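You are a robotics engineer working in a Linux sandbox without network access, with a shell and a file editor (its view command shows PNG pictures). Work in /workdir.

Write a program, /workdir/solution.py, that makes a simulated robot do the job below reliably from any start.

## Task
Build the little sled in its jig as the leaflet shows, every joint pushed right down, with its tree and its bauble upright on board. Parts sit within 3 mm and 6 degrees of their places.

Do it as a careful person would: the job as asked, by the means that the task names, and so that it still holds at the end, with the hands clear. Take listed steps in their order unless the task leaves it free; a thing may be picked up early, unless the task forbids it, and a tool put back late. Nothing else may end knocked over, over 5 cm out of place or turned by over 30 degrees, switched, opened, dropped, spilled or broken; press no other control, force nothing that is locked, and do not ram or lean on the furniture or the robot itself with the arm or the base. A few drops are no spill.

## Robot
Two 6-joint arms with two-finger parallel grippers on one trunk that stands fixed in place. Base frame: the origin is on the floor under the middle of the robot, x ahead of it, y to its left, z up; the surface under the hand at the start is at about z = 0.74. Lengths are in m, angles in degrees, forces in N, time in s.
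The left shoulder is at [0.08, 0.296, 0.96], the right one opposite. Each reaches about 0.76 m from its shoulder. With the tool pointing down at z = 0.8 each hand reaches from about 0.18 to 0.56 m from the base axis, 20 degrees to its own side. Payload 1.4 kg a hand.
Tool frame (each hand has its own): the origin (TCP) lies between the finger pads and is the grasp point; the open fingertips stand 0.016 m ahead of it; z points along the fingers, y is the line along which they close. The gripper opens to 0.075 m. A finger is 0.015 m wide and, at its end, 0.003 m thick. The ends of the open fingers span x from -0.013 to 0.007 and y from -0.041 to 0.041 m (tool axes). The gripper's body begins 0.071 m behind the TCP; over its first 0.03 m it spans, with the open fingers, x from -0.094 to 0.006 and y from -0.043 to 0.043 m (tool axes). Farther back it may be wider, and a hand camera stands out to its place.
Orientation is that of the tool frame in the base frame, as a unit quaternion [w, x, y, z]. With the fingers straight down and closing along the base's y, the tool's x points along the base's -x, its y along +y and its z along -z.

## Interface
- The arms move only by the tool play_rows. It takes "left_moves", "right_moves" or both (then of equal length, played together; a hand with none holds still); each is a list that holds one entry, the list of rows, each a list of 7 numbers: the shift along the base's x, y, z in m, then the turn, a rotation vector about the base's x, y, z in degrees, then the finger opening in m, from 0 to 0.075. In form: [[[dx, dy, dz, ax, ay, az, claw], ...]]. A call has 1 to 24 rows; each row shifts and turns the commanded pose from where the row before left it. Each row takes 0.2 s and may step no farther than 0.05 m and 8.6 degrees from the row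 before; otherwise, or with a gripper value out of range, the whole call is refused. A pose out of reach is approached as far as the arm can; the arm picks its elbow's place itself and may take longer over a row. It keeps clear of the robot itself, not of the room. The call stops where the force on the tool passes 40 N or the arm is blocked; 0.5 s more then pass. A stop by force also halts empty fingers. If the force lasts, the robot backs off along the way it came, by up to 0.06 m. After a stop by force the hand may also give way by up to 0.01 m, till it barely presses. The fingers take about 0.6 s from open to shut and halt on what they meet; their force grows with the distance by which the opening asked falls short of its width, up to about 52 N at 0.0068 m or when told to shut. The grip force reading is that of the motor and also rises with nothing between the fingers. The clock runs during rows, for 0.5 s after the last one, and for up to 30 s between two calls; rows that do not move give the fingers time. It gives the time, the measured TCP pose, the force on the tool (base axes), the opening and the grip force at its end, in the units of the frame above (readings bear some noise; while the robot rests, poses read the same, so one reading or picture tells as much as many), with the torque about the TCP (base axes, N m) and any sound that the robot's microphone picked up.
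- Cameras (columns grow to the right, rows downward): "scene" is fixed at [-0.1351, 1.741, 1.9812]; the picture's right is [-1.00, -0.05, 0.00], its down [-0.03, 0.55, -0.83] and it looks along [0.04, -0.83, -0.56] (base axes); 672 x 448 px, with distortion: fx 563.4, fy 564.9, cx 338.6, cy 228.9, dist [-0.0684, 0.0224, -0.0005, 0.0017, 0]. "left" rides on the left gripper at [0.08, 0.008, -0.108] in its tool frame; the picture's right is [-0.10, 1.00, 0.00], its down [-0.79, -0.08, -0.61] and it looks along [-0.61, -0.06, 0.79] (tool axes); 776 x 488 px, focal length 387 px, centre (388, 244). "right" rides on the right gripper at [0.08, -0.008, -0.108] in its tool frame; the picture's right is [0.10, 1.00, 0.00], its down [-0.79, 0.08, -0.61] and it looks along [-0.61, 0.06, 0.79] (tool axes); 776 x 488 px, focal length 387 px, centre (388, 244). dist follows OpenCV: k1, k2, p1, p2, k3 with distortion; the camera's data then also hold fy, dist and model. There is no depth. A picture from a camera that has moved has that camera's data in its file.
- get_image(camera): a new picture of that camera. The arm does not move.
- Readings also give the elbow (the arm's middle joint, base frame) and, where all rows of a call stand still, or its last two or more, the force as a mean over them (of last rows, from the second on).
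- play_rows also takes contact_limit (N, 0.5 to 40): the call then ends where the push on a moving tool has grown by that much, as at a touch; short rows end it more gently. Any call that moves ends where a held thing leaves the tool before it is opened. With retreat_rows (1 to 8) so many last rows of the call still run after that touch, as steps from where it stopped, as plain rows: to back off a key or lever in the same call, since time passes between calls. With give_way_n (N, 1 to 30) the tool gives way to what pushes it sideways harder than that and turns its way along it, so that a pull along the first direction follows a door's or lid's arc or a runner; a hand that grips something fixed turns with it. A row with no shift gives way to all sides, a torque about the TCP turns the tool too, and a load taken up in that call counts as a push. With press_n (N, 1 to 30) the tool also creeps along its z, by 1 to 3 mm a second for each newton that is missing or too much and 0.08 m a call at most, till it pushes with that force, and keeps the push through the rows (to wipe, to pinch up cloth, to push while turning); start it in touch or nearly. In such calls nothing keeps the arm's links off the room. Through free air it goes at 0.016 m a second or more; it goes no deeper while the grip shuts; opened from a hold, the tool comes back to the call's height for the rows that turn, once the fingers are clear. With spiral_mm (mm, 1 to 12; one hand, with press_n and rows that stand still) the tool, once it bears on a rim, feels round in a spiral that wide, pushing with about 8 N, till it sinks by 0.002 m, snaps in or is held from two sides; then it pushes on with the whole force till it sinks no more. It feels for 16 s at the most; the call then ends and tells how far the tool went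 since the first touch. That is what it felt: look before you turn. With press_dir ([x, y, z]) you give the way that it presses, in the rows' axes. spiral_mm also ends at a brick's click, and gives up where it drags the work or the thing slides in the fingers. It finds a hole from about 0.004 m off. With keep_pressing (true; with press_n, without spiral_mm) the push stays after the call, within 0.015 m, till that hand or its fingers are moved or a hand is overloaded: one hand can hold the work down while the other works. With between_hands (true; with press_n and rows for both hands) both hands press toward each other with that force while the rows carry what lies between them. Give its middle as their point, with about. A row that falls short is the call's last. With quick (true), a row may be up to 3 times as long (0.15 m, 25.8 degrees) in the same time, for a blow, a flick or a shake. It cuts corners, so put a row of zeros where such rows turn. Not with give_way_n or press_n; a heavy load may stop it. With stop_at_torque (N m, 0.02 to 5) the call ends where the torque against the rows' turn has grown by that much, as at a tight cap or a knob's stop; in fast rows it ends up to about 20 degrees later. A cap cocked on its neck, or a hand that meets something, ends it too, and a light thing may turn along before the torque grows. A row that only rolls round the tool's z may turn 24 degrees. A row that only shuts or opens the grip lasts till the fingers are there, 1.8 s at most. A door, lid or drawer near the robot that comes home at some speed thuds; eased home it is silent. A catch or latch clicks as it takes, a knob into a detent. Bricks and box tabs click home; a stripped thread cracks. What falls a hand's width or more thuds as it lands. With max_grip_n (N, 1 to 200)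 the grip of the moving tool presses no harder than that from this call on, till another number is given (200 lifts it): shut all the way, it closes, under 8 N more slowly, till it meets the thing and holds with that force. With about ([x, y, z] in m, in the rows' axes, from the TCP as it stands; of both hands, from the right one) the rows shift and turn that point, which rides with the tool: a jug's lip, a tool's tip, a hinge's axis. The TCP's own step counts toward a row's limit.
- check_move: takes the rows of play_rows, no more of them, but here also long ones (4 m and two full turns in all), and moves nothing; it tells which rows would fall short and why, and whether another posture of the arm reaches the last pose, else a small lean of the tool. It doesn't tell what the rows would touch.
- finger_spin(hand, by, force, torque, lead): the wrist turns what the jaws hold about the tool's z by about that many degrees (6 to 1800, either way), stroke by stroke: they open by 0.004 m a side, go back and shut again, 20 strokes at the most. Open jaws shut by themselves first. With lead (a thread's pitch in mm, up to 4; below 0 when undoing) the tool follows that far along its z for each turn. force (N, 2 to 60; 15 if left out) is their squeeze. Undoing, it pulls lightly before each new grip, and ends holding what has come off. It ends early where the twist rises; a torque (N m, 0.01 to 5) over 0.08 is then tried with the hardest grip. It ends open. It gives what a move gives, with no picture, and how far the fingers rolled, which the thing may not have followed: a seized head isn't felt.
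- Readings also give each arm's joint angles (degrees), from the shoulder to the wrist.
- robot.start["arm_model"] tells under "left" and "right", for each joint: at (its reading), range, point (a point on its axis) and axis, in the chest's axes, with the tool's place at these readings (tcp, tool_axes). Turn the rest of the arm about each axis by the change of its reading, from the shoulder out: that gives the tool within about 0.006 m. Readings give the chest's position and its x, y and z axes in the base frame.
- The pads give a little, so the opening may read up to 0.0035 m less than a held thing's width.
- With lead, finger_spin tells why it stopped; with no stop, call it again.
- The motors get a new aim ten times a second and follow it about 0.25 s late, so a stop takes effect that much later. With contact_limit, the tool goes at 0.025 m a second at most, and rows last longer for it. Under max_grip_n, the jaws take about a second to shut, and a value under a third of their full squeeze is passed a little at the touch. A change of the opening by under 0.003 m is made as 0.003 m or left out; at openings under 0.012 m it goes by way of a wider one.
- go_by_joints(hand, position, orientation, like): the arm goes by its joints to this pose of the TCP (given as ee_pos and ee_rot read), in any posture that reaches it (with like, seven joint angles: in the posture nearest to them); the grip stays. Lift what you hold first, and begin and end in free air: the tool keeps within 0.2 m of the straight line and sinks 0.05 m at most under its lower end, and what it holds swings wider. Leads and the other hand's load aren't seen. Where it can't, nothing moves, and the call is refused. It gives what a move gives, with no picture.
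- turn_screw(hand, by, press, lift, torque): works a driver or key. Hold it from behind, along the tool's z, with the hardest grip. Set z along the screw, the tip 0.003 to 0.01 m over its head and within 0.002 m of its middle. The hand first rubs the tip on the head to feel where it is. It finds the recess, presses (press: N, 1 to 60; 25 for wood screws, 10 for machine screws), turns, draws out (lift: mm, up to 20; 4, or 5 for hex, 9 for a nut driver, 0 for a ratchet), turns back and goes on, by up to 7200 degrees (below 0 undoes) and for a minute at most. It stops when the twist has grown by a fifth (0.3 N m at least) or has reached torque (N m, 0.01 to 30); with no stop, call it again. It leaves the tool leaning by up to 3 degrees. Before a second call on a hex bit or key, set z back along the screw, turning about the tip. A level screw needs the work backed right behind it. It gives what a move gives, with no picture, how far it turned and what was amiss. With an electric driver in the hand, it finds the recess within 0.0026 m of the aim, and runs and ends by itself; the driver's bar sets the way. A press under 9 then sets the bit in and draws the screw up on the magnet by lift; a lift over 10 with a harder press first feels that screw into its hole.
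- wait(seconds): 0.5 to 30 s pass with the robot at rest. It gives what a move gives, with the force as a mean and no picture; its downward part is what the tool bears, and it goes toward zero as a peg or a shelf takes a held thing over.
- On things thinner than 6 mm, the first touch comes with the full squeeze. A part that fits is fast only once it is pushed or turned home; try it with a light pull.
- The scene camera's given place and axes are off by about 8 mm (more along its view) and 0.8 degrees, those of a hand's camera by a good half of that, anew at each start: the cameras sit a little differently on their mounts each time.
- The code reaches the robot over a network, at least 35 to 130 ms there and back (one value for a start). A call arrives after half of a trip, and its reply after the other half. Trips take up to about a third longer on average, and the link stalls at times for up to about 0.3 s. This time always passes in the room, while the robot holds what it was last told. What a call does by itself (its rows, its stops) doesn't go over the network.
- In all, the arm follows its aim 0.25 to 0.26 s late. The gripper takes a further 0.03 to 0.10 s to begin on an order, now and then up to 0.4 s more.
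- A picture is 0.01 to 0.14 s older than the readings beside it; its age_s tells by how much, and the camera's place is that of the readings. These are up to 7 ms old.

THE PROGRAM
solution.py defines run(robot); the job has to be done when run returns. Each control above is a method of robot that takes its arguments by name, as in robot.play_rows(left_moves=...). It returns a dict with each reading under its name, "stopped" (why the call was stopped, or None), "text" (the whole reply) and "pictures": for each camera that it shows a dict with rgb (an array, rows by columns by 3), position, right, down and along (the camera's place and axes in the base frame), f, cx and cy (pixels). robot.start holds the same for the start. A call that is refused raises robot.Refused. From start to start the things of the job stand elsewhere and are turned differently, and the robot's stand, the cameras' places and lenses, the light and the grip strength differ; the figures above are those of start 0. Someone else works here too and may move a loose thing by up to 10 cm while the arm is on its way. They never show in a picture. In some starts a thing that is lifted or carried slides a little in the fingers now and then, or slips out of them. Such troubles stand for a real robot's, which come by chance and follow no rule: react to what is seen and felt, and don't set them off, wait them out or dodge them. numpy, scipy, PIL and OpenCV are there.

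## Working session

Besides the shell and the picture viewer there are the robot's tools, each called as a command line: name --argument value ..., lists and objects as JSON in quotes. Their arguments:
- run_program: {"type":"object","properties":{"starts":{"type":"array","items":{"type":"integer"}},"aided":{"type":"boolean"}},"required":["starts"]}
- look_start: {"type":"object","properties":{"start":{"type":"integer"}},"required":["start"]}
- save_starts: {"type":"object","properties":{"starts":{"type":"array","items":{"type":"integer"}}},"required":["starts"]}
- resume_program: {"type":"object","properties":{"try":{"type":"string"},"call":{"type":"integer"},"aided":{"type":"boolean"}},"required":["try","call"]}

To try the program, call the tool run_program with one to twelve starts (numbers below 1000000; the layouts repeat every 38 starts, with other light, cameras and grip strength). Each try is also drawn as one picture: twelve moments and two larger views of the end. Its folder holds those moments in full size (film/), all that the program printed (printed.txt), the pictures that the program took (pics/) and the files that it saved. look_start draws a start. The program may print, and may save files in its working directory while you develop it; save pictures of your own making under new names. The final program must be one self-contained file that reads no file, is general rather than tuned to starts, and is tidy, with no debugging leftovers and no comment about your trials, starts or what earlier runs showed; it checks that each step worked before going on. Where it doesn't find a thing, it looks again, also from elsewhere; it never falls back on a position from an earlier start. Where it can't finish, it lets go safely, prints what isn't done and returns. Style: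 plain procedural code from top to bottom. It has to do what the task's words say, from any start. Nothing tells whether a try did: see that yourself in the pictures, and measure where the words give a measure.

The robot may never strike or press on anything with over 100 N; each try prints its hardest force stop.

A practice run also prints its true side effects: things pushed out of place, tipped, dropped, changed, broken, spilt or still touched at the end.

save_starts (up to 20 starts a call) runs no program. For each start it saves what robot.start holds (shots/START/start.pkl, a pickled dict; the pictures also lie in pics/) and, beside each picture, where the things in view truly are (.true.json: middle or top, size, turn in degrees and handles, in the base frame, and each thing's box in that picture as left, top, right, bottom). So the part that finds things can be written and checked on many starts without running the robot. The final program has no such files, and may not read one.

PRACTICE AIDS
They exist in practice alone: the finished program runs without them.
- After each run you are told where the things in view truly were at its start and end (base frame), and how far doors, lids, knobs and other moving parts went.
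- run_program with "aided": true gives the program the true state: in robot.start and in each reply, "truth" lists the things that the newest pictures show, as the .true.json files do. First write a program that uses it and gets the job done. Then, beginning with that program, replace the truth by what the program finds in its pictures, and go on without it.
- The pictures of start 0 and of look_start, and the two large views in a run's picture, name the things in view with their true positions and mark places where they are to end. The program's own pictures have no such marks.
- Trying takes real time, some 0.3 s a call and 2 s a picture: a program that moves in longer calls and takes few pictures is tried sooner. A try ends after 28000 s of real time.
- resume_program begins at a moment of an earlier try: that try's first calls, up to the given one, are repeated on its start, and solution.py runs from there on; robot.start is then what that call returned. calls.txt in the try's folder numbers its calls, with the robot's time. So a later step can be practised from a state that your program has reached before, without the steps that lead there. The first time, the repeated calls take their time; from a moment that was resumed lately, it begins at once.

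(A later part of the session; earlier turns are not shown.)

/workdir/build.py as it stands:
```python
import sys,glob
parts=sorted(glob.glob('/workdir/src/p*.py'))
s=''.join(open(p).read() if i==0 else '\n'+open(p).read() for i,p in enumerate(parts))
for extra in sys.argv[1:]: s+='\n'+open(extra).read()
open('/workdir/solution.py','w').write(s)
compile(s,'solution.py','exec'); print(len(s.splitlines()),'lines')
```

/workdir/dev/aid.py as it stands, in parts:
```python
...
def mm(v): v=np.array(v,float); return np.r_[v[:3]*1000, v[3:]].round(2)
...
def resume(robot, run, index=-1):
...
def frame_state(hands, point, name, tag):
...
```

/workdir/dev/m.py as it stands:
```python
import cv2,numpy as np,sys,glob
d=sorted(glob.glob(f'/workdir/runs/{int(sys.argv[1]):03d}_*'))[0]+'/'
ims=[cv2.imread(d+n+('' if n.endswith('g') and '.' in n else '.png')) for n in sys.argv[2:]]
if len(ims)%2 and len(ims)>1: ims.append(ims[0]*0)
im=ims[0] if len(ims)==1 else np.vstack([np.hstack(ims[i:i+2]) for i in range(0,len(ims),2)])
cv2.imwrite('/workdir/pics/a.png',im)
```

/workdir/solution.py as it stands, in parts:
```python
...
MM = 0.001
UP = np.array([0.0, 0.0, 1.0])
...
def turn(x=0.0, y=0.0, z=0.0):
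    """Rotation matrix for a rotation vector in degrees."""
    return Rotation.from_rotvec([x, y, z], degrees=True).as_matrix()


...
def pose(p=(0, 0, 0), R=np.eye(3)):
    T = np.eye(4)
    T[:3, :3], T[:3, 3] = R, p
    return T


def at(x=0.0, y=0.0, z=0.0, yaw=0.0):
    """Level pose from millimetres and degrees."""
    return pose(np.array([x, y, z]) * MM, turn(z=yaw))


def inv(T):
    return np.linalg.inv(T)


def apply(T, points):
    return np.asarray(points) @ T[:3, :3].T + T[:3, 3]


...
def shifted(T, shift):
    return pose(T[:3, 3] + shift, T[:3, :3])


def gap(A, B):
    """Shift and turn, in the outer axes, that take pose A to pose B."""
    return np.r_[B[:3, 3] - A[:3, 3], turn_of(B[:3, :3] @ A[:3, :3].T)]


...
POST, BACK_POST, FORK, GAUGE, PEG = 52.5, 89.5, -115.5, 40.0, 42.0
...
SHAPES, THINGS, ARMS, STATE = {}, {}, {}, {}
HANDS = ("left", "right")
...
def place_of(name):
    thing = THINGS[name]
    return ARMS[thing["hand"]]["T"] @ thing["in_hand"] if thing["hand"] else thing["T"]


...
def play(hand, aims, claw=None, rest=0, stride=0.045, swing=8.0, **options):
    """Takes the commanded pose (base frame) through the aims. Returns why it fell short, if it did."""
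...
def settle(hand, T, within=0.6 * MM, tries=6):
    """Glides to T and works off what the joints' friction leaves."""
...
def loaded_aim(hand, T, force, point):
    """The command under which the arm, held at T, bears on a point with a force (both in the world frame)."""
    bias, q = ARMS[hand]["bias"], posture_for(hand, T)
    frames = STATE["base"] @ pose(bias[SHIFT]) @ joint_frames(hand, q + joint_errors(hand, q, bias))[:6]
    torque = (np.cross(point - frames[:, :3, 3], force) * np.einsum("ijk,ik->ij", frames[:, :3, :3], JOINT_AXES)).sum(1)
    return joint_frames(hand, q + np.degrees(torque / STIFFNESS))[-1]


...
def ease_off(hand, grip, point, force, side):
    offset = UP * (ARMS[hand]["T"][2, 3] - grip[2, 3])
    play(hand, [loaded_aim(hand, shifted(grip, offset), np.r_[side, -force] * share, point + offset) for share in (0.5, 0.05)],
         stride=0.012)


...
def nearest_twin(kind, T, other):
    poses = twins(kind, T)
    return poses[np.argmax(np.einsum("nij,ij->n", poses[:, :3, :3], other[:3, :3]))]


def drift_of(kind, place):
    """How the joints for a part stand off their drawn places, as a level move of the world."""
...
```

View /workdir/start0/pics/000_scene.png

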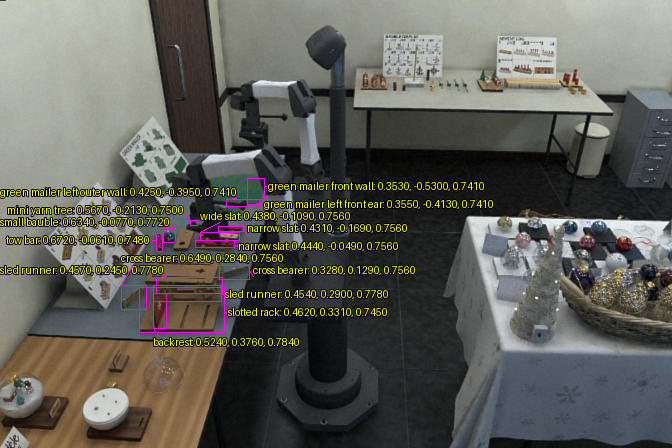

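```bash
cd /workdir; python3 dev/m.py 15 bearer_1_over.jpg; python3 - <<'E'
import cv2,numpy as np
d='/workdir/runs/015_start3/'
cv2.imwrite('/workdir/pics/a.png',np.vstack([cv2.imread(d+n) for n in ('bearer_2_over.jpg','bearer_2_end.jpg')]))
E
cat runs/015_start3/printed.txt | cut -c1-170 | sed -n 1,200p | grep -v "^      F" | head -90
```

```text
leaflet 0.95 rack 0.71/13s orna 0.99/14s wide 0.89/16s narr 0.88/2s narr 0.86/2s slat 0.91/0s runn 0.85/0s runn 0.82/0s back 0.90/0s bear 0.82/0s bear 0.80/15s tow  0.80/
 118.0161144733429
runner 2 plan ('left', True, np.float64(1.5), np.float64(0.008), array([ 50., -40.,  48.,   0., -20.,   0.]))
   pick runner 2 0.77/289 [-0.4 -0.4 -0.1  0.   0.   0.1] [ 0.2  0.9 47.4 -0.   0.1 -0.3]
   pick runner 2 0.75/301 [-0.5 -0.5  0.  -0.2  0.   0.1] [ 0.3  0.6 16.5  0.3  0.1  0.2]
   pick runner 2 0.68/313 [-0.7 -0.4  0.1 -0.   0.1  0.1] [-0.8 -0.5  0.1  0.   0.1 -0.1]
   width 0.0072 58.1
   over runner 2 0.90/760 slid [-0.3 -0.2 -0.  -0.   0.  -0.2] miss [-1.4 -2.2 16.5 -0.4  0.2 -0.3]
   over runner 2 0.88/757 slid [-0.  -0.3 -0.   0.2  0.  -0.2] miss [ 1.2  2.1 -0.3 -0.2  0.1  0.2]
   over runner 2 0.91/758 slid [-0.   0.3  0.1 -0.1 -0.1  0.2] miss [ 0.4  1.2  0.3  0.2 -0.2  0.1]
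   over runner 2 0.91/756 slid [-0.   0.1 -0.1 -0.1 -0.1  0. ] miss [-0.8  0.3 -2.3  0.  -0.1 -0.2]
   over runner 2 0.90/757 slid [ 0.1  0.   0.1 -0.1 -0.1  0. ] miss [ 1.8 -1.4  0.4 -0.2 -0.7 -0. ]
      down [-0.3 -1.   7.8 -0.2 -0.1  0. ]
      down [-0.1 -1.3  7.3 -0.2 -0.1 -0.2]
   in True [-0.4  0.   0.4 -0.1  0.2 -0.1]
END {'runner 2': [-3.1, 0.3, 0.3, -0.2, 0.2, -0.3]}
t 210 calls 111
runner 1 plan ('left', True, np.float64(1.2), np.float64(0.008), array([ 51.,  40.,  48.,   0., -10.,   0.]))
   pick runner 1 0.75/309 [-0.2  0.3  0.1  0.1  0.1 -0.4] [ 1.  -0.7 50.2  0.2 -0.8  0.8]
   pick runner 1 0.72/314 [-0.1 -0.3  0.1 -0.2  0.2 -0.1] [ 1.2  0.2 17.8  0.2 -0.2 -0.1]
   pick runner 1 0.70/308 [-0.1 -0.2  0.2 -0.3  0.1 -0.1] [ 2.6 -0.6  1.3  0.1 -0.3  0. ]
   width 0.0072 58.1
   over runner 1 0.87/723 slid [-2.4 -0.3  5.   0.5 -4.8 -0.1] miss [ 2.7  1.2 10.8 -0.4 -4.4 -0. ]
   over runner 1 0.82/737 slid [ 0.  -0.2  0.   0.   0.  -0.1] miss [ 0.8  1.  -2.   0.1 -0.1  0.6]
   over runner 1 0.85/738 slid [-0.   0.2  0.2 -0.1 -0.1  0.2] miss [-1.4  1.  -2.1  0.4  0.2 -0.4]
   over runner 1 0.86/740 slid [ 0.   0.1  0.  -0.2 -0.   0. ] miss [ 0.6 -2.1 -2.5 -0.1 -0.3 -0.2]
   over runner 1 0.84/739 slid [ 0.2 -0.1  0.   0.  -0.1 -0. ] miss [ 3.3  0.6 -1.4 -0.1 -0.6  0.2]
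      down [-0.7 -0.8  7.4  0.2  0.  -0.3]
   in True [-0.3  0.2  0.3 -0.   0.2 -0.1]
END {'runner 2': [-3.3, 0.1, 0.6, 0.1, 0.3, -0.1], 'runner 1': [-2.8, 0.2, 0.2, -0.1, 0.2, -0.2]}
t 280 calls 188
bearer 1 plan ('left', True, np.float64(2.8), np.float64(0.008), array([52.,  1., 67., -4.,  4., 90.]))
   pick bearer 1 0.67/244 [-0.7 -0.5  0.5 -0.4  0.5  0.1] [ 1.9 -5.7 48.8  0.1 -1.4 -0.3]
   pick bearer 1 0.68/202 [-1.  -0.7  0.8 -0.4  0.8 -0.2] [ 1.1  0.8 15.8 -0.  -0.5  0.2]
   pick bearer 1 0.62/195 [-1.1 -0.7  0.8 -0.4  1.  -0.5] [-2.4 -1.  -0.8  0.2  0.2  0.3]
   width 0.0072 58.1
   over bearer 1 0.90/249 slid [-2.3  0.1 -0.6 -0.3 -0.8 -0.2] miss [-0.7  0.5 20.6  0.6 -0.1 -0.2]
   over bearer 1 0.92/272 slid [ 0.   0.  -0.2 -0.   0.1  0. ] miss [ 1.5  1.   0.9 -0.2 -0.1  0. ]
   over bearer 1 0.90/268 slid [-0.  0. -0. -0. -0. -0.] miss [-3.1  1.1 -4.   0.4  0.4 -0.1]
   over bearer 1 0.91/271 slid [-0.   0.   0.1 -0.   0.  -0. ] miss [-1.3  0.7 -2.  -0.   0.1  0.1]
   over bearer 1 0.91/274 slid [ 0.  0. -0. -0. -0.  0.] miss [ 1.7 -0.2  1.1  0.2 -0.4 -0.1]
      down [ 0.1  1.4 15.7 -0.2  0.2  0.1]
      down [-0.  -0.8 15.2 -0.2 -0.  -0. ]
   in True [ 0.2 -0.   0.2 -0.  -0.2  0.1]
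END {'runner 2': [-0.9, -0.2, 0.0, -2.0, -0.0, 0.0], 'runner 1': [-0.8, -0.0, 0.0, -1.6, 0.0, 0.0], 'bearer 1': [-0.7, 1.1, 0.3, -0.0, -0.0, -0.2]}
t 368 calls 271
bearer 2 plan ('left', True, np.float64(1.1), np.float64(0.008), array([-52.,  -0.,  59.,   0.,   0., -90.]))
   pick bearer 2 0.81/244 [ 0.4 -0.   0.2 -0.1 -0.6 -0.1] [ 0.4  1.1 46.1  0.5  0.5 -0. ]
   pick bearer 2 0.84/252 [ 0.3 -0.   0.2  0.1 -0.6 -0. ] [ 0.6  0.3 15.  -0.3  0.   0.1]
   pick bearer 2 0.79/253 [ 0.1 -0.1  0.2  0.2 -0.4 -0. ] [ 0.7 -0.6  1.1 -0.2 -0.4  0.1]
   width 0.0072 58.2
   over bearer 2 0.83/217 slid [-0.6 -0.  -0.2 -0.1 -0.1  0.1] miss [ 1.1  1.4 18.2  0.3 -0.2 -0.1]
   over bearer 2 0.84/215 slid [-0.  0. -0. -0. -0. -0.] miss [-0.1 -0.  -1.1  0.2 -0.1 -0.2]
      down [-1.2 -0.3 16.5  0.2 -0.  -0.1]
      down [-0.6 -2.1 14.1 -0.2 -0.2 -0.3]
      down [ 0.1 -2.4 13.4 -0.1 -0.1 -0.3]
   in False [-0.5 -1.4 10.4 -0.3 -0.4  0.3]
END {'runner 2': [-0.8, 0.2, 0.2, 3.7, -0.0, 0.0], 'runner 1': [0.1, -0.4, -0.2, 1.3, -0.1, 0.2], 'bearer 1': [2.1, 1.0, 0.4, 3.1, 0.6, -1.5], 'bearer 2': [-1.3, -2.7, 11
t 455 calls 332
wide slat plan ('left', True, np.float64(3.0), np.float64(0.032), array([ -4.,   0.,  72.,  -0., -25.,   0.]))
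   pick wide slat 0.91/283 [-0.4 -0.   0.7 -0.1  0.3  0. ] [ 0.4  3.2 41.7  0.8  0.   0.1]
   pick wide slat 0.92/300 [-0.8 -0.7  0.9 -0.2  0.2  0.2] [ 0.3 -1.1 15.6 -0.3 -0.  -0.2]
   pick wide slat 0.96/292 [-0.7 -1.9  0.8 -0.2  0.1 -0.2] [ 1.4 -5.9  8.  -1.5 -0.6  0.1]
   width 0.0308 58.0
   over wide slat 0.90/565 slid [-2.1 -0.  -0.4 -0.5 -0.2  0.3] miss [ 2.2 -1.2 19.8  0.5 -0.2  1.8]
   over wide slat 0.91/585 slid [-0.1  0.  -0.1  0.2  2.1 -0.1] miss [ 1.2 -0.7  5.8 -1.   1.6  0.4]
   over wide slat 0.92/588 slid [-0.  -0.   0.   0.1  0.1 -0.1] miss [ 1.4 -1.2  6.4 -0.7 -0.1  0. ]
   over wide slat 0.92/587 slid [ 0.   0.  -0.   0.   0.1 -0. ] miss [ 1.6 -1.2  6.4 -0.7 -0.4 -0. ]
   over wide slat 0.93/587 slid [-0.  -0.   0.   0.   0.1 -0. ] miss [ 1.8 -1.3  6.  -0.3 -0.5 -0. ]
      down [ 2.  -0.3 18.3 -0.4 -0.5  0.2]
   in False [ 0.5 -0.3 16.9 -0.1  0.5  0.5]
END {'runner 2': [-0.9, 0.5, 0.6, 4.6, 0.4, 0.2], 'runner 1': [-0.2, 0.4, 0.6, 5.4, 0.4, 0.3], 'bearer 1': [-1.1, -1.7, 7.6, 9.6, -0.7, -0.1], 'bearer 2': [0.4, -4.7, 7.3
t 591 calls 420
narrow slat 2 plan None
FIN
```

View /workdir/pics/a.png

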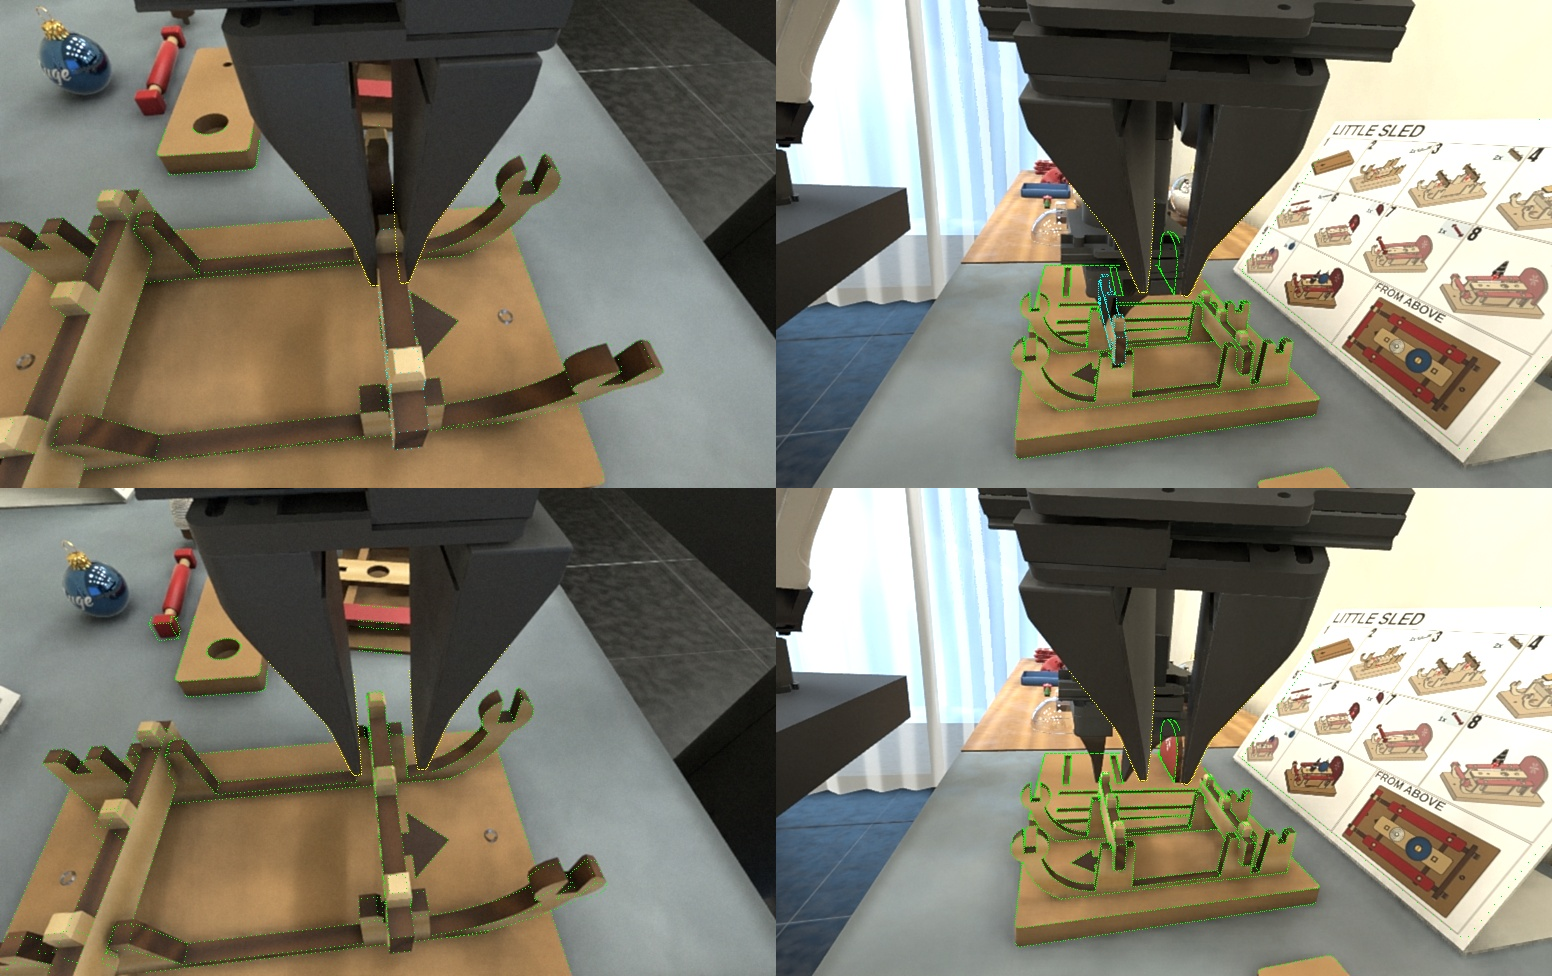

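```bash
cd /workdir; grep -l "spiral_mm\|press_n" runs/*/solution.py; cat runs/021_start3/printed.txt | cut -c1-200; sed -n 295,305p runs/015_start3/calls.txt | cut -c1-120
cat > exp/e12.py <<'E'
def rock(hand, grip, point, force, roll, yaw, pitch=0, side=(0,0)):
    arm=ARMS[hand]; off=UP*(arm['T'][2,3]-grip[2,3]); aims=[]
    for a in list(np.radians(np.arange(45,361,45)))+[None]:
        R=turn(roll*np.sin(a),pitch*np.sin(2*a),yaw*np.cos(a)) if a is not None else np.eye(3)
        T=pose(point+off)@pose(R=R)@pose(-point)@grip
        aims.append(loaded_aim(hand,T,np.r_[side,-force],point+off))
    return play(hand,aims,rest=1,stride=0.03)
def go(robot):
    resume(robot,15,301); hand='left'; name='bearer 2'; arm=ARMS[hand]; thing=THINGS[name]
    STATE['place']=place=at(-POST,0,38); point=apply(place,(0,0,0.010))
    for trial,(dx,dy,roll,yaw) in enumerate([(0,0,1.5,1.5),(1,1,1.5,1.5),(-1,1,0,2),(1,-1,2,0),(-1,-1,1.5,1.5),(1,1,0,0)]):
        goal=drift_of('bearer',place)@nearest_twin('bearer',place,place_of(name))
        grip=goal@inv(thing['in_hand']); g2=shifted(grip,np.array([dx,dy,0])*MM)
        settle(hand,shifted(g2,UP*23*MM))
        frame_state(HANDS,point,name,'T%d'%trial)
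        out=[]
        for h in (20,17,14,11,8,5,2):
            settle(hand,shifted(g2,UP*h*MM),0.7*MM,2); e=mm(gap(grip,arm['T'])); out.append('%.1f,%.1f,%.1f'%tuple(e[:3]))
            if e[2]>h+1.3: break
        print('  down',*out); out=[]
        for F in (2,2,3,4,5,7,9):
            rock(hand,grip,point,F,roll,yaw); e=mm(gap(grip,arm['T'])); out.append('%d:%.1f,%.1f,%.1f'%(F,*e[:3]))
            if e[2]<0.7: break
        print('  rock',*out)
        ease_off(hand,grip,point,F,np.zeros(2)); frame_state(HANDS,point,name,'in')
        for h in np.arange(e[2]+2,23,3): settle(hand,shifted(grip,UP*h*MM),tries=2)
E
python3 build.py dev/aid.py exp/e12.py
```

```text
     start b1(-0.2 -0.8 2.0 2.3 -0.7) r1(-0.2 0.1 0.0 1.2 -0.0) r2(-0.7 -0.1 -0.0 0.8 0.0)
up [-1.2  1.2  3.4 -0.1] [ 0.  -0.5 -0.8]      b1(-1.5 0.8 2.9 -0.1 0.2) r1(-1.1 0.3 -0.0 -0.5 -0.0) r2(-1.9 -0.0 3.2 -1.5 0.4)
  h:F 3.7:-0 3.6:-0 1.4:-0 1.1:0 0.7:2 0.4:1 0.4:2 0.2:4 -0.2:4 -0.3:5 -0.4:5 -0.5:6 -0.6:6 -0.7:7 -0.8:10 -0.9:8 -1.0:8 -1.1:9 -1.5:9 -1.5:10 -1.5:12 -1.8:12 -1.9:12 -2.0:13 -2.1:14
     in b1(0.4 0.3 0.1 -0.2 -0.4) r1(0.2 0.1 -0.0 -0.1 -0.0) r2(0.0 -0.4 0.0 -1.5 0.0)
up [0.5 0.2 9.3 0. ] [ 1.1 -0.1 -0.3]      b1(0.4 0.5 9.0 1.4 -0.2) r1(-0.8 0.3 -0.3 -0.1 -0.0) r2(0.2 0.4 7.6 0.0 -0.0)
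  h:F 9.3:2 7.9:-0 7.2:1 6.6:1 6.5:3 6.3:2 6.2:3 6.0:4 5.8:3 5.5:4 5.2:6 4.9:5 4.7:6 4.8:8 4.7:7 4.3:8 4.1:8 3.9:9 3.7:10 3.0:11 2.8:12 2.6:12 2.4:12 2.3:12 2.1:12 2.0:11
     in b1(0.6 0.9 4.8 -1.7 0.2) r1(0.1 0.1 1.8 -1.3 1.0) r2(2.5 -0.2 3.2 -2.5 -2.8)
up [-0.5 -0.2 12.8  0. ] [ 1.9 -0.3 -0.9]      b1(-0.6 -0.4 12.2 1.0 0.0) r1(-0.3 0.2 5.0 -0.3 0.2) r2(1.8 -0.2 3.2 0.0 -2.7)
  h:F 11.8:-0 11.6:-0 10.3:0 9.8:1 9.0:0 7.4:1 7.3:2 7.3:3 7.1:4 6.9:4 6.6:5 6.4:7 6.3:6 6.1:6 5.9:7 5.1:6 4.3:7 4.1:8 3.9:7 3.8:8 3.4:9 3.0:9 2.8:10 2.7:10 2.5:11 2.5:12
     in b1(0.6 0.6 4.9 -1.5 -0.3) r1(0.2 0.2 1.5 -0.6 0.7) r2(2.4 -0.3 3.2 -2.0 -2.8)
up [ 0.6  0.7 21.6  0.1] [-0.6  0.1 -1.2]      b1(0.5 0.5 21.2 1.2 -0.4) r1(-0.4 0.1 0.0 -0.1 -0.1) r2(2.9 2.1 2.2 1.0 -3.0)
  h:F 20.9:-1 19.2:1 17.8:0 14.9:1 14.7:0 11.3:-0 11.0:1 9.7:0 8.7:2 8.6:3 8.2:3 8.0:4 7.7:4 7.6:4 7.4:4 7.3:5 7.2:4 6.7:6 6.6:6 6.4:8 6.2:7 5.6:7 5.1:9 4.9:9 4.8:9 4.3:10
     in b1(1.4 -0.2 6.5 -2.3 -1.0) r1(0.2 0.1 1.1 0.1 0.7) r2(1.7 -1.8 7.8 -2.4 -0.1)
295 341.9 s get_image
296 342.1 s get_image
297 343.9 s play_rows
298 344.9 s play_rows
299 345.9 s play_rows
300 347.0 s play_rows
301 348.0 s play_rows
302 348.1 s get_image
303 348.3 s get_image
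304 349.8 s play_rows
305 350.8 s play_rows
1843 lines
```

resume_program --try "015_start3" --call 301

```text
start 3: the program ran to its end; ended at 579 s after 177 calls; force stops 0; side effects: sledge bearer is still touched; picture: runs/022_start3/film.png
truly, at the start (base frame, m): sled runner middle [0.459, 0.228, 0.778], turned -94.0 degrees; sled runner middle [0.456, 0.183, 0.778], turned -94.0 degrees; cross bearer middle [0.313, 0.247, 0.756], turned 91.0 degrees; cross bearer middle [0.46, 0.31, 0.76], turned -94.0 degrees; backrest middle [0.539, 0.305, 0.784], turned -94.0 degrees; narrow slat middle [0.393, -0.106, 0.756], turned -103.0 degrees; narrow slat middle [0.366, -0.223, 0.756], turned -103.0 degrees; wide slat middle [0.379, -0.165, 0.756], turned -103.0 degrees; tow bar middle [0.58, -0.176, 0.748], turned 94.0 degrees; small bauble middle [0.635, -0.161, 0.772], turned 156.0 degrees; mini yarn tree middle [0.583, -0.274, 0.777], turned 8.0 degrees; green mailer left front ear middle [0.305, -0.463, 0.741], turned to -0.0 degrees (shut 90.0, open 0.0); green mailer left outer wall middle [0.375, -0.445, 0.741], turned to -0.0 degrees (shut 90.0, open 0.0); green mailer left wall top middle [0.375, -0.41, 0.741], turned to -0.0 degrees (shut 90.0, open 0.0); green mailer left inner wall middle [0.375, -0.376, 0.741], turned to -0.0 degrees (shut 90.0, open 0.0); green mailer front wall middle [0.303, -0.58, 0.741], turned to -0.0 degrees (shut 90.0, open 0.0)
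truly, at the end (base frame, m): sled runner middle [0.457, 0.123, 0.784], turned -90.0 degrees; sled runner middle [0.456, 0.042, 0.791], turned -90.0 degrees; cross bearer middle [0.417, 0.079, 0.814], turned 90.0 degrees; cross bearer middle [0.522, 0.08, 0.807], turned -91.0 degrees; narrow slat middle [0.393, -0.106, 0.756], turned -103.0 degrees; narrow slat middle [0.366, -0.223, 0.756], turned -103.0 degrees; wide slat middle [0.379, -0.165, 0.756], turned -103.0 degrees; tow bar middle [0.58, -0.176, 0.748], turned 94.0 degrees; small bauble middle [0.635, -0.161, 0.772], turned 156.0 degrees; mini yarn tree middle [0.583, -0.274, 0.777], turned 8.0 degrees; slat rest middle [0.379, -0.165, 0.746], turned -103.0 degrees; slotted rack middle [0.472, 0.267, 0.745], turned -94.0 degrees; ornament rack middle [0.522, -0.12, 0.748], turned -90.0 degrees; green mailer left inner wall middle [0.375, -0.376, 0.741], turned to -0.0 degrees (shut 90.0, open 0.0); leaflet middle [0.765, 0.148, 0.873], turned -91.0 degrees; green mailer left wall top middle [0.375, -0.41, 0.741], turned to -0.0 degrees (shut 90.0, open 0.0)
truly, parts that move: green mailer left front ear turns from 90 (shut) to 0 (open) degrees: -0 at the start, -0 to -0 on the way, -0 at the end; green mailer left outer wall turns from 90 (shut) to 0 (open) degrees: -0 at the start, -0 to -0 on the way, -0 at the end; green mailer left wall top turns from 90 (shut) to 0 (open) degrees: -0 at the start, -0 to -0 on the way, -0 at the end; green mailer left inner wall turns from 90 (shut) to 0 (open) degrees: -0 at the start, -0 to -0 on the way, -0 at the end; green mailer front wall turns from 90 (shut) to 0 (open) degrees: -0 at the start, -0 to -0 on the way, -0 at the end
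     T0 b1(-0.7 1.1 0.4 0.0 -0.3) b2(-1.3 1.8 22.7 0.3 -0.2) r1(-0.7 -0.3 0.2 -1.8 -0.0) r2(-1.0 -0.3 0.2 -1.9 0.0)
  down -0.5,0.3,19.9 0.9,-0.0,17.1 0.6,-0.9,15.6
  rock 2:0.5,-1.4,15.3 2:0.3,-1.5,14.9 3:0.3,-1.6,14.7 4:0.0,-1.2,13.7 5:0.0,-1.1,12.4 7:-0.0,-1.7,10.3 9:-0.2,-1.7,7.5
     in b1(-0.3 0.2 1.3 1.6 -0.3) b2(-0.2 1.0 8.5 -0.1 -0.2) r1(-0.3 0.0 -0.0 0.2 -0.0) r2(-0.6 -0.1 -0.0 -0.3 0.0)
     T1 b1(-1.0 -0.2 4.8 2.4 3.0) b2(0.2 0.9 22.2 0.4 0.1) r1(-0.5 -2.3 -0.4 -1.5 -1.3) r2(-2.7 0.0 5.3 -1.0 2.7)
  down 0.3,0.7,18.9 0.3,-0.0,17.3 1.2,1.4,15.0 1.1,0.8,14.1
  rock 2:-0.2,-0.6,13.7 2:-0.3,-0.8,13.6 3:-0.1,-0.4,13.4 4:-0.2,-0.6,12.6 5:-0.6,-1.5,11.2 7:-1.1,-1.8,9.5 9:-1.1,-1.8,7.9
     in b1(-0.6 0.3 1.6 1.8 -0.2) b2(-0.4 0.9 8.6 0.4 -0.2) r1(-0.6 -0.0 0.2 0.2 0.0) r2(-0.8 0.0 0.1 -0.2 0.0)
     T2 b1(0.2 -0.2 5.7 1.0 -0.7) b2(-1.5 0.9 23.2 0.0 -0.1) r1(-0.1 -1.7 1.5 -1.4 -2.7) r2(-1.5 -0.2 -1.5 -0.8 -2.2)
  down -1.1,0.7,20.7 -1.2,-0.8,17.1 -0.5,0.3,14.6 -0.3,0.1,14.2
  rock 2:0.1,-0.8,14.2 2:-0.7,-1.2,14.2 3:-0.1,-1.1,13.9 4:-0.4,-0.4,13.3 5:-0.5,-1.2,13.3 7:-0.2,-1.8,12.4 9:-0.8,-1.8,8.8
     in b1(-0.7 0.4 1.7 2.0 -0.4) b2(-0.6 0.8 9.4 0.3 -0.2) r1(-0.7 0.1 0.1 -0.0 -0.0) r2(-0.9 0.2 0.0 0.0 0.0)
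     T3 b1(-0.2 0.3 3.1 1.8 1.5) b2(0.4 0.7 21.0 0.5 -0.2) r1(0.0 -0.1 -0.1 -0.2 -0.0) r2(-1.3 -0.2 3.3 -0.2 1.9)
  down 1.1,-1.1,21.0 0.9,-1.4,17.4 1.0,-1.1,16.6
  rock 2:0.2,-1.9,16.9 2:0.1,-1.4,16.3 3:-0.2,-2.0,16.0 4:-0.4,-1.1,14.5 5:-0.5,-1.4,13.1 7:-1.0,-1.8,10.6 9:-0.6,-0.9,8.0
     in b1(-0.8 0.3 1.4 1.6 -0.3) b2(-0.6 0.8 8.4 0.1 -0.2) r1(-0.7 -0.0 0.0 0.2 -0.0) r2(-1.1 0.0 0.1 -0.3 0.0)
     T4 b1(-1.4 0.2 1.9 2.2 -0.3) b2(-0.8 1.0 21.7 0.4 -0.2) r1(-3.8 -0.4 6.2 -0.7 3.4) r2(-1.7 0.1 0.2 0.3 0.1)
  down -0.7,-1.2,21.6
  rock 2:-2.4,-0.3,15.2 2:-0.4,-0.9,13.1 3:0.6,0.2,12.6 4:0.2,-0.8,10.6 5:-0.1,-1.9,8.4 7:-0.2,-1.8,7.2 9:-0.1,-1.8,6.2
     in b1(-0.5 0.1 1.4 1.6 -0.6) b2(-0.3 -0.1 7.0 0.7 -0.7) r1(-0.4 0.2 0.2 0.8 0.2) r2(-0.8 -0.3 0.0 -0.3 0.0)
     T5 b1(1.9 -1.0 2.0 0.3 0.0) b2(0.1 1.9 21.6 0.4 -0.1) r1(0.1 -0.1 -0.1 -0.2 -0.1) r2(-0.5 1.6 8.6 -0.3 0.4)
  down 1.6,0.8,21.3 1.7,0.8,20.7
  rock 2:-0.1,-1.2,21.2 2:-0.1,-1.3,21.2 3:-0.1,-1.6,21.1 4:-0.3,-1.8,20.7 5:-0.3,-2.3,20.6 7:-0.2,-4.7,17.9 9:-0.5,-5.5,17.0
     in b1(4.5 0.6 4.9 0.3 0.6) b2(-0.2 -3.5 17.3 -0.4 -0.3) r1(0.0 0.0 -0.0 -0.9 -0.0) r2(-0.8 1.7 7.7 4.4 -0.0)
```

```bash
cd /workdir; grep -n "^      F\|^      down\|END\|plan" runs/015_start3/printed.txt | sed -n 1,75p | cut -c1-110 | awk '{$1=""; print}' | grep -v END | sed -n 12,70p; for r in 016_start3 017_start3 018_start3; do echo == $r; cut -c1-140 runs/$r/printed.txt | head -34; done
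```

```text
 F 3 [-0.8 0. ] [-3.1 -0.3 0.6 -0.1 0.4 -0. ] [ 2.5 -1.2 1.6]
 F 5 [-0.1 0.1] [-2.4 -0.1 -0.4 -0. 0.3 0.1] [-0.6 0.7 3.9]
 F 6 [0.4 0.1] [-1.8 0.7 -0.5 -0. 0.3 0.1] [ 0.9 -1.4 6.4]
 {'runner 2': [-3.1, 0.3, 0.3, -0.2, 0.2, -0.3]}
 1 plan ('left', True, np.float64(1.2), np.float64(0.008), array([ 51., 40., 48., 0., -10., 0.]
 down [-0.7 -0.8 7.4 0.2 0. -0.3]
 F 2 [0. 0.] [-0.5 0.3 7. 0.2 0. -0.1] [-4.1 1.2 1.5]
 F 3 [0.1 0.2] [ 0.3 1.5 7.1 0.2 -0.1 -0. ] [0.6 0. 2.6]
 F 3 [ 0. -0.4] [-0.7 -0.9 7.1 0. -0.1 -0.1] [-1.1 1.4 2.5]
 F 3 [ 0.4 -0.2] [ 1.6 1.1 6.6 0.1 -0.3 0.1] [-7.3 1.9 3.1]
 F 3 [-0.2 -0.4] [-1.6 -1.9 -0.2 -0. 0.1 -0.1] [-3.5 1.7 -0.2]
 F 5 [ 0.1 -0. ] [-0.1 0.6 -1.2 0.1 -0. 0.1] [ 0.6 -0.4 6.9]
 F 6 [ 0.2 -0.1] [-0.3 0.2 -1.5 0. -0.1 -0. ] [ 3.4 -1.3 6.8]
 {'runner 2': [-3.3, 0.1, 0.6, 0.1, 0.3, -0.1], 'runner 1': [-2.8, 0.2, 0.2, -0.1, 0.2, -0.2]}
 1 plan ('left', True, np.float64(2.8), np.float64(0.008), array([52., 1., 67., -4., 4., 90.]))
 down [ 0.1 1.4 15.7 -0.2 0.2 0.1]
 down [-0. -0.8 15.2 -0.2 -0. -0. ]
 F 2 [0. 0.] [-0.4 -0.3 15.1 -0.1 -0.1 0.2] [-1.3 0.1 0.7]
 F 4 [0.1 0.3] [ 0.8 1.5 14.9 -0.2 -0.1 0.1] [ 4.1 -1.2 4. ]
 F 5 [-0.1 -0.3] [-0.7 -0.8 13.6 -0.1 -0.1 -0. ] [-0. 0.1 4.2]
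 F 6 [ 0.3 -0.1] [ 0. 0.3 13.1 0.3 -0.1 0.1] [-0.4 -0.2 6.3]
 F 8 [-0. -0.1] [-0.9 0.4 11.6 0.2 -0.3 0.1] [-0.9 2.2 7.6]
 F 10 [0.2 0.2] [-0.2 2. 8.8 0.4 -0.1 0.2] [-0.9 -0.6 8. ]
 F 11 [ 0.3 -0.7] [-1.3 -0.2 4.9 0.5 0.2 -0. ] [-4.1 2.5 8.8]
 F 14 [ 0.5 -0.6] [-1.1 2.4 -2.7 0.6 0.6 0.2] [-0.5 0.3 13.3]
 F 18 [ 0.7 -1.1] [-1.2 1.9 -3.4 0.6 0.1 0.1] [-0.3 0.5 17.8]
 F 23 [ 1. -1.5] [-1.6 2. -5. 0.9 0. 0.1] [-1.1 0.6 22.1]
 F 26 [ 1.3 -1.9] [-3. 1.8 -7.4 1. 0.2 -0. ] [ 0.1 0.8 26.8]
 {'runner 2': [-0.9, -0.2, 0.0, -2.0, -0.0, 0.0], 'runner 1': [-0.8, -0.0, 0.0, -1.6, 0.0, 0.0], 'bearer
 2 plan ('left', True, np.float64(1.1), np.float64(0.008), array([-52., -0., 59., 0., 0., -90.]
 down [-1.2 -0.3 16.5 0.2 -0. -0.1]
 down [-0.6 -2.1 14.1 -0.2 -0.2 -0.3]
 down [ 0.1 -2.4 13.4 -0.1 -0.1 -0.3]
 F 2 [0. 0.] [-0.2 -1.8 13.2 -0.3 0. -0.2] [-1.5 0.3 0.9]
 F 4 [0. 0.6] [ 0.2 -1.4 13.2 -0.4 -0.2 -0.1] [ 2.4 -2.4 2.9]
 F 5 [-0. 0.6] [-0.2 -1.9 12.4 -0.3 0. -0.1] [-1.3 -0.5 3.2]
 F 6 [0.3 1. ] [ 0.2 -1.7 12.1 -0.3 0. 0. ] [-1.7 -0.8 6.4]
 F 8 [-0. 1.4] [-0.3 -3.6 10.5 -0.7 -0.2 0. ] [ 2. -2.7 7.4]
 F 10 [0.1 2.5] [-0.4 -2.6 10. -0.4 -0.1 0. ] [-0.2 -3.1 9.4]
 F 11 [0.1 1.7] [-0.6 -3.8 9.8 -0.5 -0.1 0. ] [-0.8 -1.3 10. ]
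 F 12 [0.7 2.6] [-0. -3.4 9.2 -0.4 -0. 0. ] [-0.7 -3.5 11.5]
 F 12 [0.2 2.9] [-0.9 -3.3 9.6 -0.6 -0.6 -0.1] [ 1.6 -4.1 11.7]
 F 12 [0.8 3.3] [-0.2 -2.7 9.3 -0.3 -0.2 0. ] [-2. -4. 11.9]
 F 12 [0.4 2.3] [-0.4 -3.9 9.3 -0.5 -0.3 -0.1] [ 0.8 -4.3 12.7]
 F 12 [0.9 2.8] [ 0.1 -3.7 8.9 -0.2 0. -0.1] [-0.4 -3.1 12. ]
 F 12 [0.5 3.6] [-1. -2.5 9.2 -0.3 -0.4 -0.1] [-1.8 -3.1 10.8]
 F 12 [0.7 2.6] [-0.1 -3.5 9.4 -0.4 -0.3 -0.1] [ 0.5 -5.3 11.1]
 {'runner 2': [-0.8, 0.2, 0.2, 3.7, -0.0, 0.0], 'runner 1': [0.1, -0.4, -0.2, 1.3, -0.1, 0.2], 'bearer
 slat plan ('left', True, np.float64(3.0), np.float64(0.032), array([ -4., 0., 72., -0., -25., 0
 down [ 2. -0.3 18.3 -0.4 -0.5 0.2]
 F 2 [0. 0.] [ 1.1 -0.5 18.9 -0.2 -0.4 0.3] [-0. 0.1 2.3]
 F 4 [-0.2 0.3] [ 0.6 1.1 18.2 -0.1 0.1 0.2] [1.3 0.6 3.2]
 F 5 [-0.3 -0.2] [-1.2 -0.7 17.8 -0.2 0.3 0.1] [-0.3 0.2 3.9]
 F 6 [0.1 0. ] [-0.7 0.2 17.4 -0.2 0.4 0.2] [-1. 0.2 5.1]
 F 6 [-0. -0.] [-1.5 -0.6 17.2 -0.3 0.4 0.2] [ 2. -1.1 5.3]
 F 6 [0.3 0.6] [-0.8 1.7 16.8 -0.2 0.3 0.4] [-0.4 0.3 5.9]
 F 6 [ 0.5 -0.3] [-1.8 -0.9 16.8 -0.2 0.5 0.2] [-0.1 0.7 4.7]
 F 6 [ 1.3 -0. ] [-0.6 0.9 16.2 0.2 0.7 0.6] [-4.5 2.7 6.8]
 F 6 [ 0.9 -0.2] [-1.6 -1.5 16.6 -0.4 0.2 0.3] [0.1 0.1 6.4]
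== 016_start3
[-20.62868131  31.84103949 -15.83545524  62.74354674   4.20064391 -20.2147382 ]
== 017_start3
axis 0
[[-0.9 -0.9 -0.7 -0.7 -0.5 -0.1 -0.1  0.   0.   0.   1.   1.   1.4  2.3  2.3  2.4  2.4  3.7  4.1  4.5  4.5  4.6  4.6  5.1]
 [-2.4 -2.3 -2.  -1.9 -1.9 -1.2 -1.1 -1.1 -1.1 -1.1 -1.5 -1.4 -1.2 -0.5 -0.5 -0.5 -0.5 -0.5 -0.7 -1.  -0.9 -0.9 -0.8 -0.5]
 [ 0.1  0.1  0.1  0.1  0.   0.2  0.2  0.2  0.2  0.2  1.1  1.1  0.6  1.4  1.4  1.4  1.4  1.4  1.5  1.2  1.1  1.1  1.2  1.3]]
[[ 1.2  0.5 -0.5  0.2 -1.4 -1.1 -0.6 -0.4 -0.7 -1.9 -1.2 -2.3 -0.8 -0.8 -0.9 -1.2 -1.6 -1.4 -1.1 -2.5 -1.5 -1.  -1.3 -1.5]
 [-0.9 -0.5  0.4 -0.7  0.1  0.   0.1  0.6 -0.2 -0.1  1.2  0.5  0.6 -0.3  0.1  1.2 -0.5  0.9  0.5  1.1 -0.2  0.1  0.7  1.2]
 [-0.1  0.2  0.4  0.4  0.2 -0.7  0.2 -1.   0.   0.1  0.  -0.6 -0.3 -0.9 -0.7 -0.5 -0.5 -0.7 -0.6 -0.5  0.  -0.3 -0.3 -0.1]]
axis 1
[[-1.2 -1.2 -1.  -1.  -1.  -0.9 -1.5 -1.5 -1.5 -1.1 -1.2 -0.9 -0.8 -0.5 -0.4 -0.4 -0.1 -0.1 -0.1 -0.8 -0.9 -0.9 -0.7 -0.7]
 [-0.2 -0.2  0.3  0.3  0.3  0.8  1.2  1.2  1.2  2.1  2.2  2.5  2.3  3.3  3.4  3.4  4.2  4.2  4.3  5.2  5.2  5.3  6.7  6.7]
 [-2.2 -2.2 -2.2 -2.2 -2.2 -2.2 -2.1 -2.  -2.  -2.2 -2.  -2.  -1.8 -1.8 -1.8 -1.7 -1.9 -1.9 -1.9 -1.3 -1.3 -1.3 -1.  -1. ]]
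[[ 0.6  1.3  1.1  0.7  1.2  0.5  0.   0.5  0.7  1.2  0.  -0.8  3.1  0.6  0.9  0.   1.3  0.4  0.   1.3  0.9  2.4  1.   0.2]
 [-0.4 -0.6 -1.  -0.2 -1.8 -0.9 -0.1 -1.4  0.2  0.3 -0.3 -0.1 -1.6 -0.4 -0.7  0.7  0.5  0.  -1.  -1.4  0.2 -0.8 -0.2  0. ]
 [ 0.5  0.4  0.1  0.6 -0.5  0.  -0.2 -0.5  0.   0.6 -1.3 -0.8 -0.1 -0.8  0.  -0.4 -0.3 -0.6  0.2 -0.3  0.  -0.6 -0.5  0.3]]
axis 2
[[ 0.2  0.5  0.5 -0.2 -0.1 -0.1 -0.1 -0.1  0.   0.   0.   0.   0.   0.  -0.1 -0.3 -0.2 -0.2 -0.2 -0.2 -0.2 -0.5 -0.5  0. ]
 [ 1.9  1.7  1.7  1.4  1.6  1.6  1.6  1.5  1.5  1.5  1.4  1.4  1.4  1.3  1.2  1.7  1.7  1.6  1.6  1.6  1.6  1.8  1.8  1.7]
 [ 1.1  1.3  1.3  1.5  1.6  1.6  1.6  1.6  1.7  1.7  2.7  2.8  2.8  2.8  2.8  3.8  3.9  3.9  3.9  3.9  3.9  4.3  4.3  5.4]]
[[-1.  -0.9 -0.7 -0.6 -0.6 -0.5 -0.9  0.1 -1.9 -0.9 -0.2 -1.6 -0.7 -0.3  1.  -0.4 -0.2 -0.7 -0.1  0.  -1.1 -1.5 -1.1 -0.8]
 [ 0.6  0.1 -0.1  0.7 -0.8 -0.2  0.  -0.2  0.   0.8 -0.3  0.3 -0.2  0.1 -0.2  0.9  0.4  0.9  0.3 -0.1  0.5 -0.5  0.  -0.1]
 [-0.1 -0.1 -0.4  0.  -0.7  0.2  0.  -0.2 -0.1  0.1 -0.2 -0.3  0.3 -1.1 -0.5 -0.1  0.7  0.  -0.3 -0.7 -0.6 -0.8  0.  -0.3]]
[[4.4 4.4 4.5 4.5 4.5 4.6 4.6 4.6 4.6 4.6 4.7 4.7 4.7]
 [5.4 5.3 5.3 5.4 5.4 5.4 5.5 5.5 5.5 5.5 5.5 5.5 5.5]
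 [5.3 5.4 5.4 5.4 5.4 5.4 5.4 5.4 5.4 5.3 5.3 5.3 5.3]]
== 018_start3
     start b1 [-0.7  1.1  0.4  0.1 -0.1] r1 [-0.7 -0.3  0.2 -1.8 -0. ] r2 [-1.  -0.3  0.1 -1.9  0. ] b2 [-1.   1.  21.4  0.2 -0.3]
[-53.36   1.    38.     0.     0.   179.86]
21 [-0.  -0.2 21.4  0.2 -0.1 -0.2]
19 [-0.5  0.1 17.1 -0.1  0.1 -0.1]
19 [-0.5  0.5 17.8 -0.   0.2  0. ]
19 [-0.2  0.5 18.3  0.1  0.  -0.1]
17 [-0.1 -0.5 17.8  0.  -0.1 -0.1]
     low b1 [-0.8  1.1  0.4 -0.  -0.1] r1 [-0.7 -0.3  0.1 -1.8 -0. ] r2 [-1.  -0.3  0.1 -2.   0. ] b2 [-1.4  0.7 17.8  0.1 -0.2]
F 1 [0. 0.] [-0.8 -0.3 16.7  0.   0.2 -0.1] [-0.8  1.2  0.6]
      b1 [-0.7  0.8  0.6  0.4 -0.1] r1 [-0.7 -0.3  0.1 -1.3  0. ] r2 [-1.  -0.3  0.1 -1.5  0. ] b2 [-1.6  0.2 16.8  0.  -0.2]
F 3 [0.1 0. ] [ 0.2 -0.5 15.1 -0.2  0.1 -0.1] [ 1.3 -1.6  2.7]
      b1 [-0.8  0.4  1.   1.1 -0.1] r1 [-0.6 -0.2 -0.  -0.4  0.1] r2 [-1.1 -0.3  0.1 -0.7  0. ] b2 [-0.8 -0.3 15.2 -0.2 -0.3]
F 5 [0.1 0.1] [-0.1 -1.6 14.7 -0.3  0.1 -0.1] [0.1 0.3 5.3]
      b1 [-0.8  0.4  1.1  1.2 -0.1] r1 [-0.6 -0.2 -0.  -0.4  0.1] r2 [-1.1 -0.3  0.  -0.7  0. ] b2 [-0.7 -0.3 15.2 -0.2 -0.2]
F 7 [0.1 0.2] [-0.3 -1.6 14.2  0.   0.1 -0.1] [ 2.8 -2.2  6.9]
      b1 [-0.8  1.1  0.4 -0.  -0. ] r1 [-0.6 -0.2  0.1 -1.6  0.1] r2 [-1.  -0.3  0.1 -2.   0. ] b2 [-0.7  0.8 14.5  0.2 -0.1]
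F 9 [0.1 0.4] [-0.5 -0.4 13.1  0.   0.2 -0.1] [-1.1  0.1  7.8]
      b1 [-0.8  1.1  0.3 -0.1 -0.1] r1 [-0.6 -0.2  0.1 -1.6  0.1] r2 [-1.  -0.3  0.1 -2.   0. ] b2 [-0.7  0.9 14.2  0.2 -0.1]
F 11 [0.2 0.4] [-0.5 -0.8  9.1 -0.1  0.3  0. ] [-0.2 -1.5  6.6]
      b1 [-0.8  0.5  0.4  0.1 -0.2] r1 [-0.7  0.1 -0.1 -0.3 -0. ] r2 [-1.  -0.4  0.1 -1.6  0. ] b2 [-0.9  0.5 10.2  0.1 -0.2]
F 13 [0.2 0.5] [-0.7 -3.9  1.3 -0.5  0.4 -0.1] [ 1.4 -2.   9.8]
      b1 [ 0.7  0.5  3.2  6.  -0.2] r1 [-0.7 -0.3 -0.3  3.   0.1] r2 [-1.1  0.2  0.3  4.7  0. ] b2 [-0.9 -3.   2.3 -0.5 -0.3]
F 15 [0.3 0.9] [-0.7 -4.   0.1 -0.4  0.1 -0.1] [-2.4 -1.4 14.5]
      b1 [0.6 0.4 3.6 6.6 0.1] r1 [-0.5  0.2 -0.1  5.  -0. ] r2 [-0.9  0.3  0.2  5.   0.1] b2 [-0.7 -3.   2.3 -0.3 -0.2]
F 17 [0.3 1.3] [-0.6 -3.9 -0.3 -0.4  0.1 -0.1] [-1.9  0.2 16. ]
      b1 [-0.6 -2.6  4.9  6.5 -0.1] r1 [-0.4  0.3  0.   5.  -0. ] r2 [-0.8  0.3  0.3  5.   0.1] b2 [-0.6 -3.   2.1 -0.1 -0.2]
F 19 [0.4 1.7] [-0.8 -3.8 -0.7 -0.4  0.1  0. ] [-1.1 -0.9 18.1]
      b1 [-0.6 -2.6  5.   6.4 -0.1] r1 [-0.3  0.3  0.   5.1 -0. ] r2 [-0.7  0.2  0.3  5.   0.1] b2 [-0.5 -3.   2.1 -0.1 -0.1]
F 21 [0.5 2.1] [-0.8 -3.6 -1.1 -0.4 -0.1  0. ] [ 0.4 -3.1 18.7]
      b1 [-0.5 -2.5  4.9  6.3 -0.1] r1 [-0.2  0.3  0.   5.  -0. ] r2 [-0.6  0.2  0.2  4.8  0.1] b2 [-0.4 -2.9  1.9 -0.1 -0.1]
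F 12 [0.6 2.4] [ 0.2 -2.5  0.  -0.3 -0.4  0. ] [-3.9 -2.7 12.2]
      b1 [-0.4 -2.5  4.9  6.3 -0.1] r1 [-0.2  0.3  0.1  4.9 -0. ] r2 [-0.5  0.2  0.3  4.8  0. ] b2 [-0.3 -2.8  1.8 -0.  -0.1]
F 5 [0.5 2.7] [ 0.3 -2.1  1.5  0.  -0.1  0. ] [-0.1 -3.4  5.6]
      b1 [-0.3 -2.5  5.   6.3 -0.1] r1 [-0.1  0.3  0.2  5.  -0. ] r2 [-0.5  0.2  0.4  4.8  0. ] b2 [-0.2 -2.8  1.8  0.2 -0.1]
```

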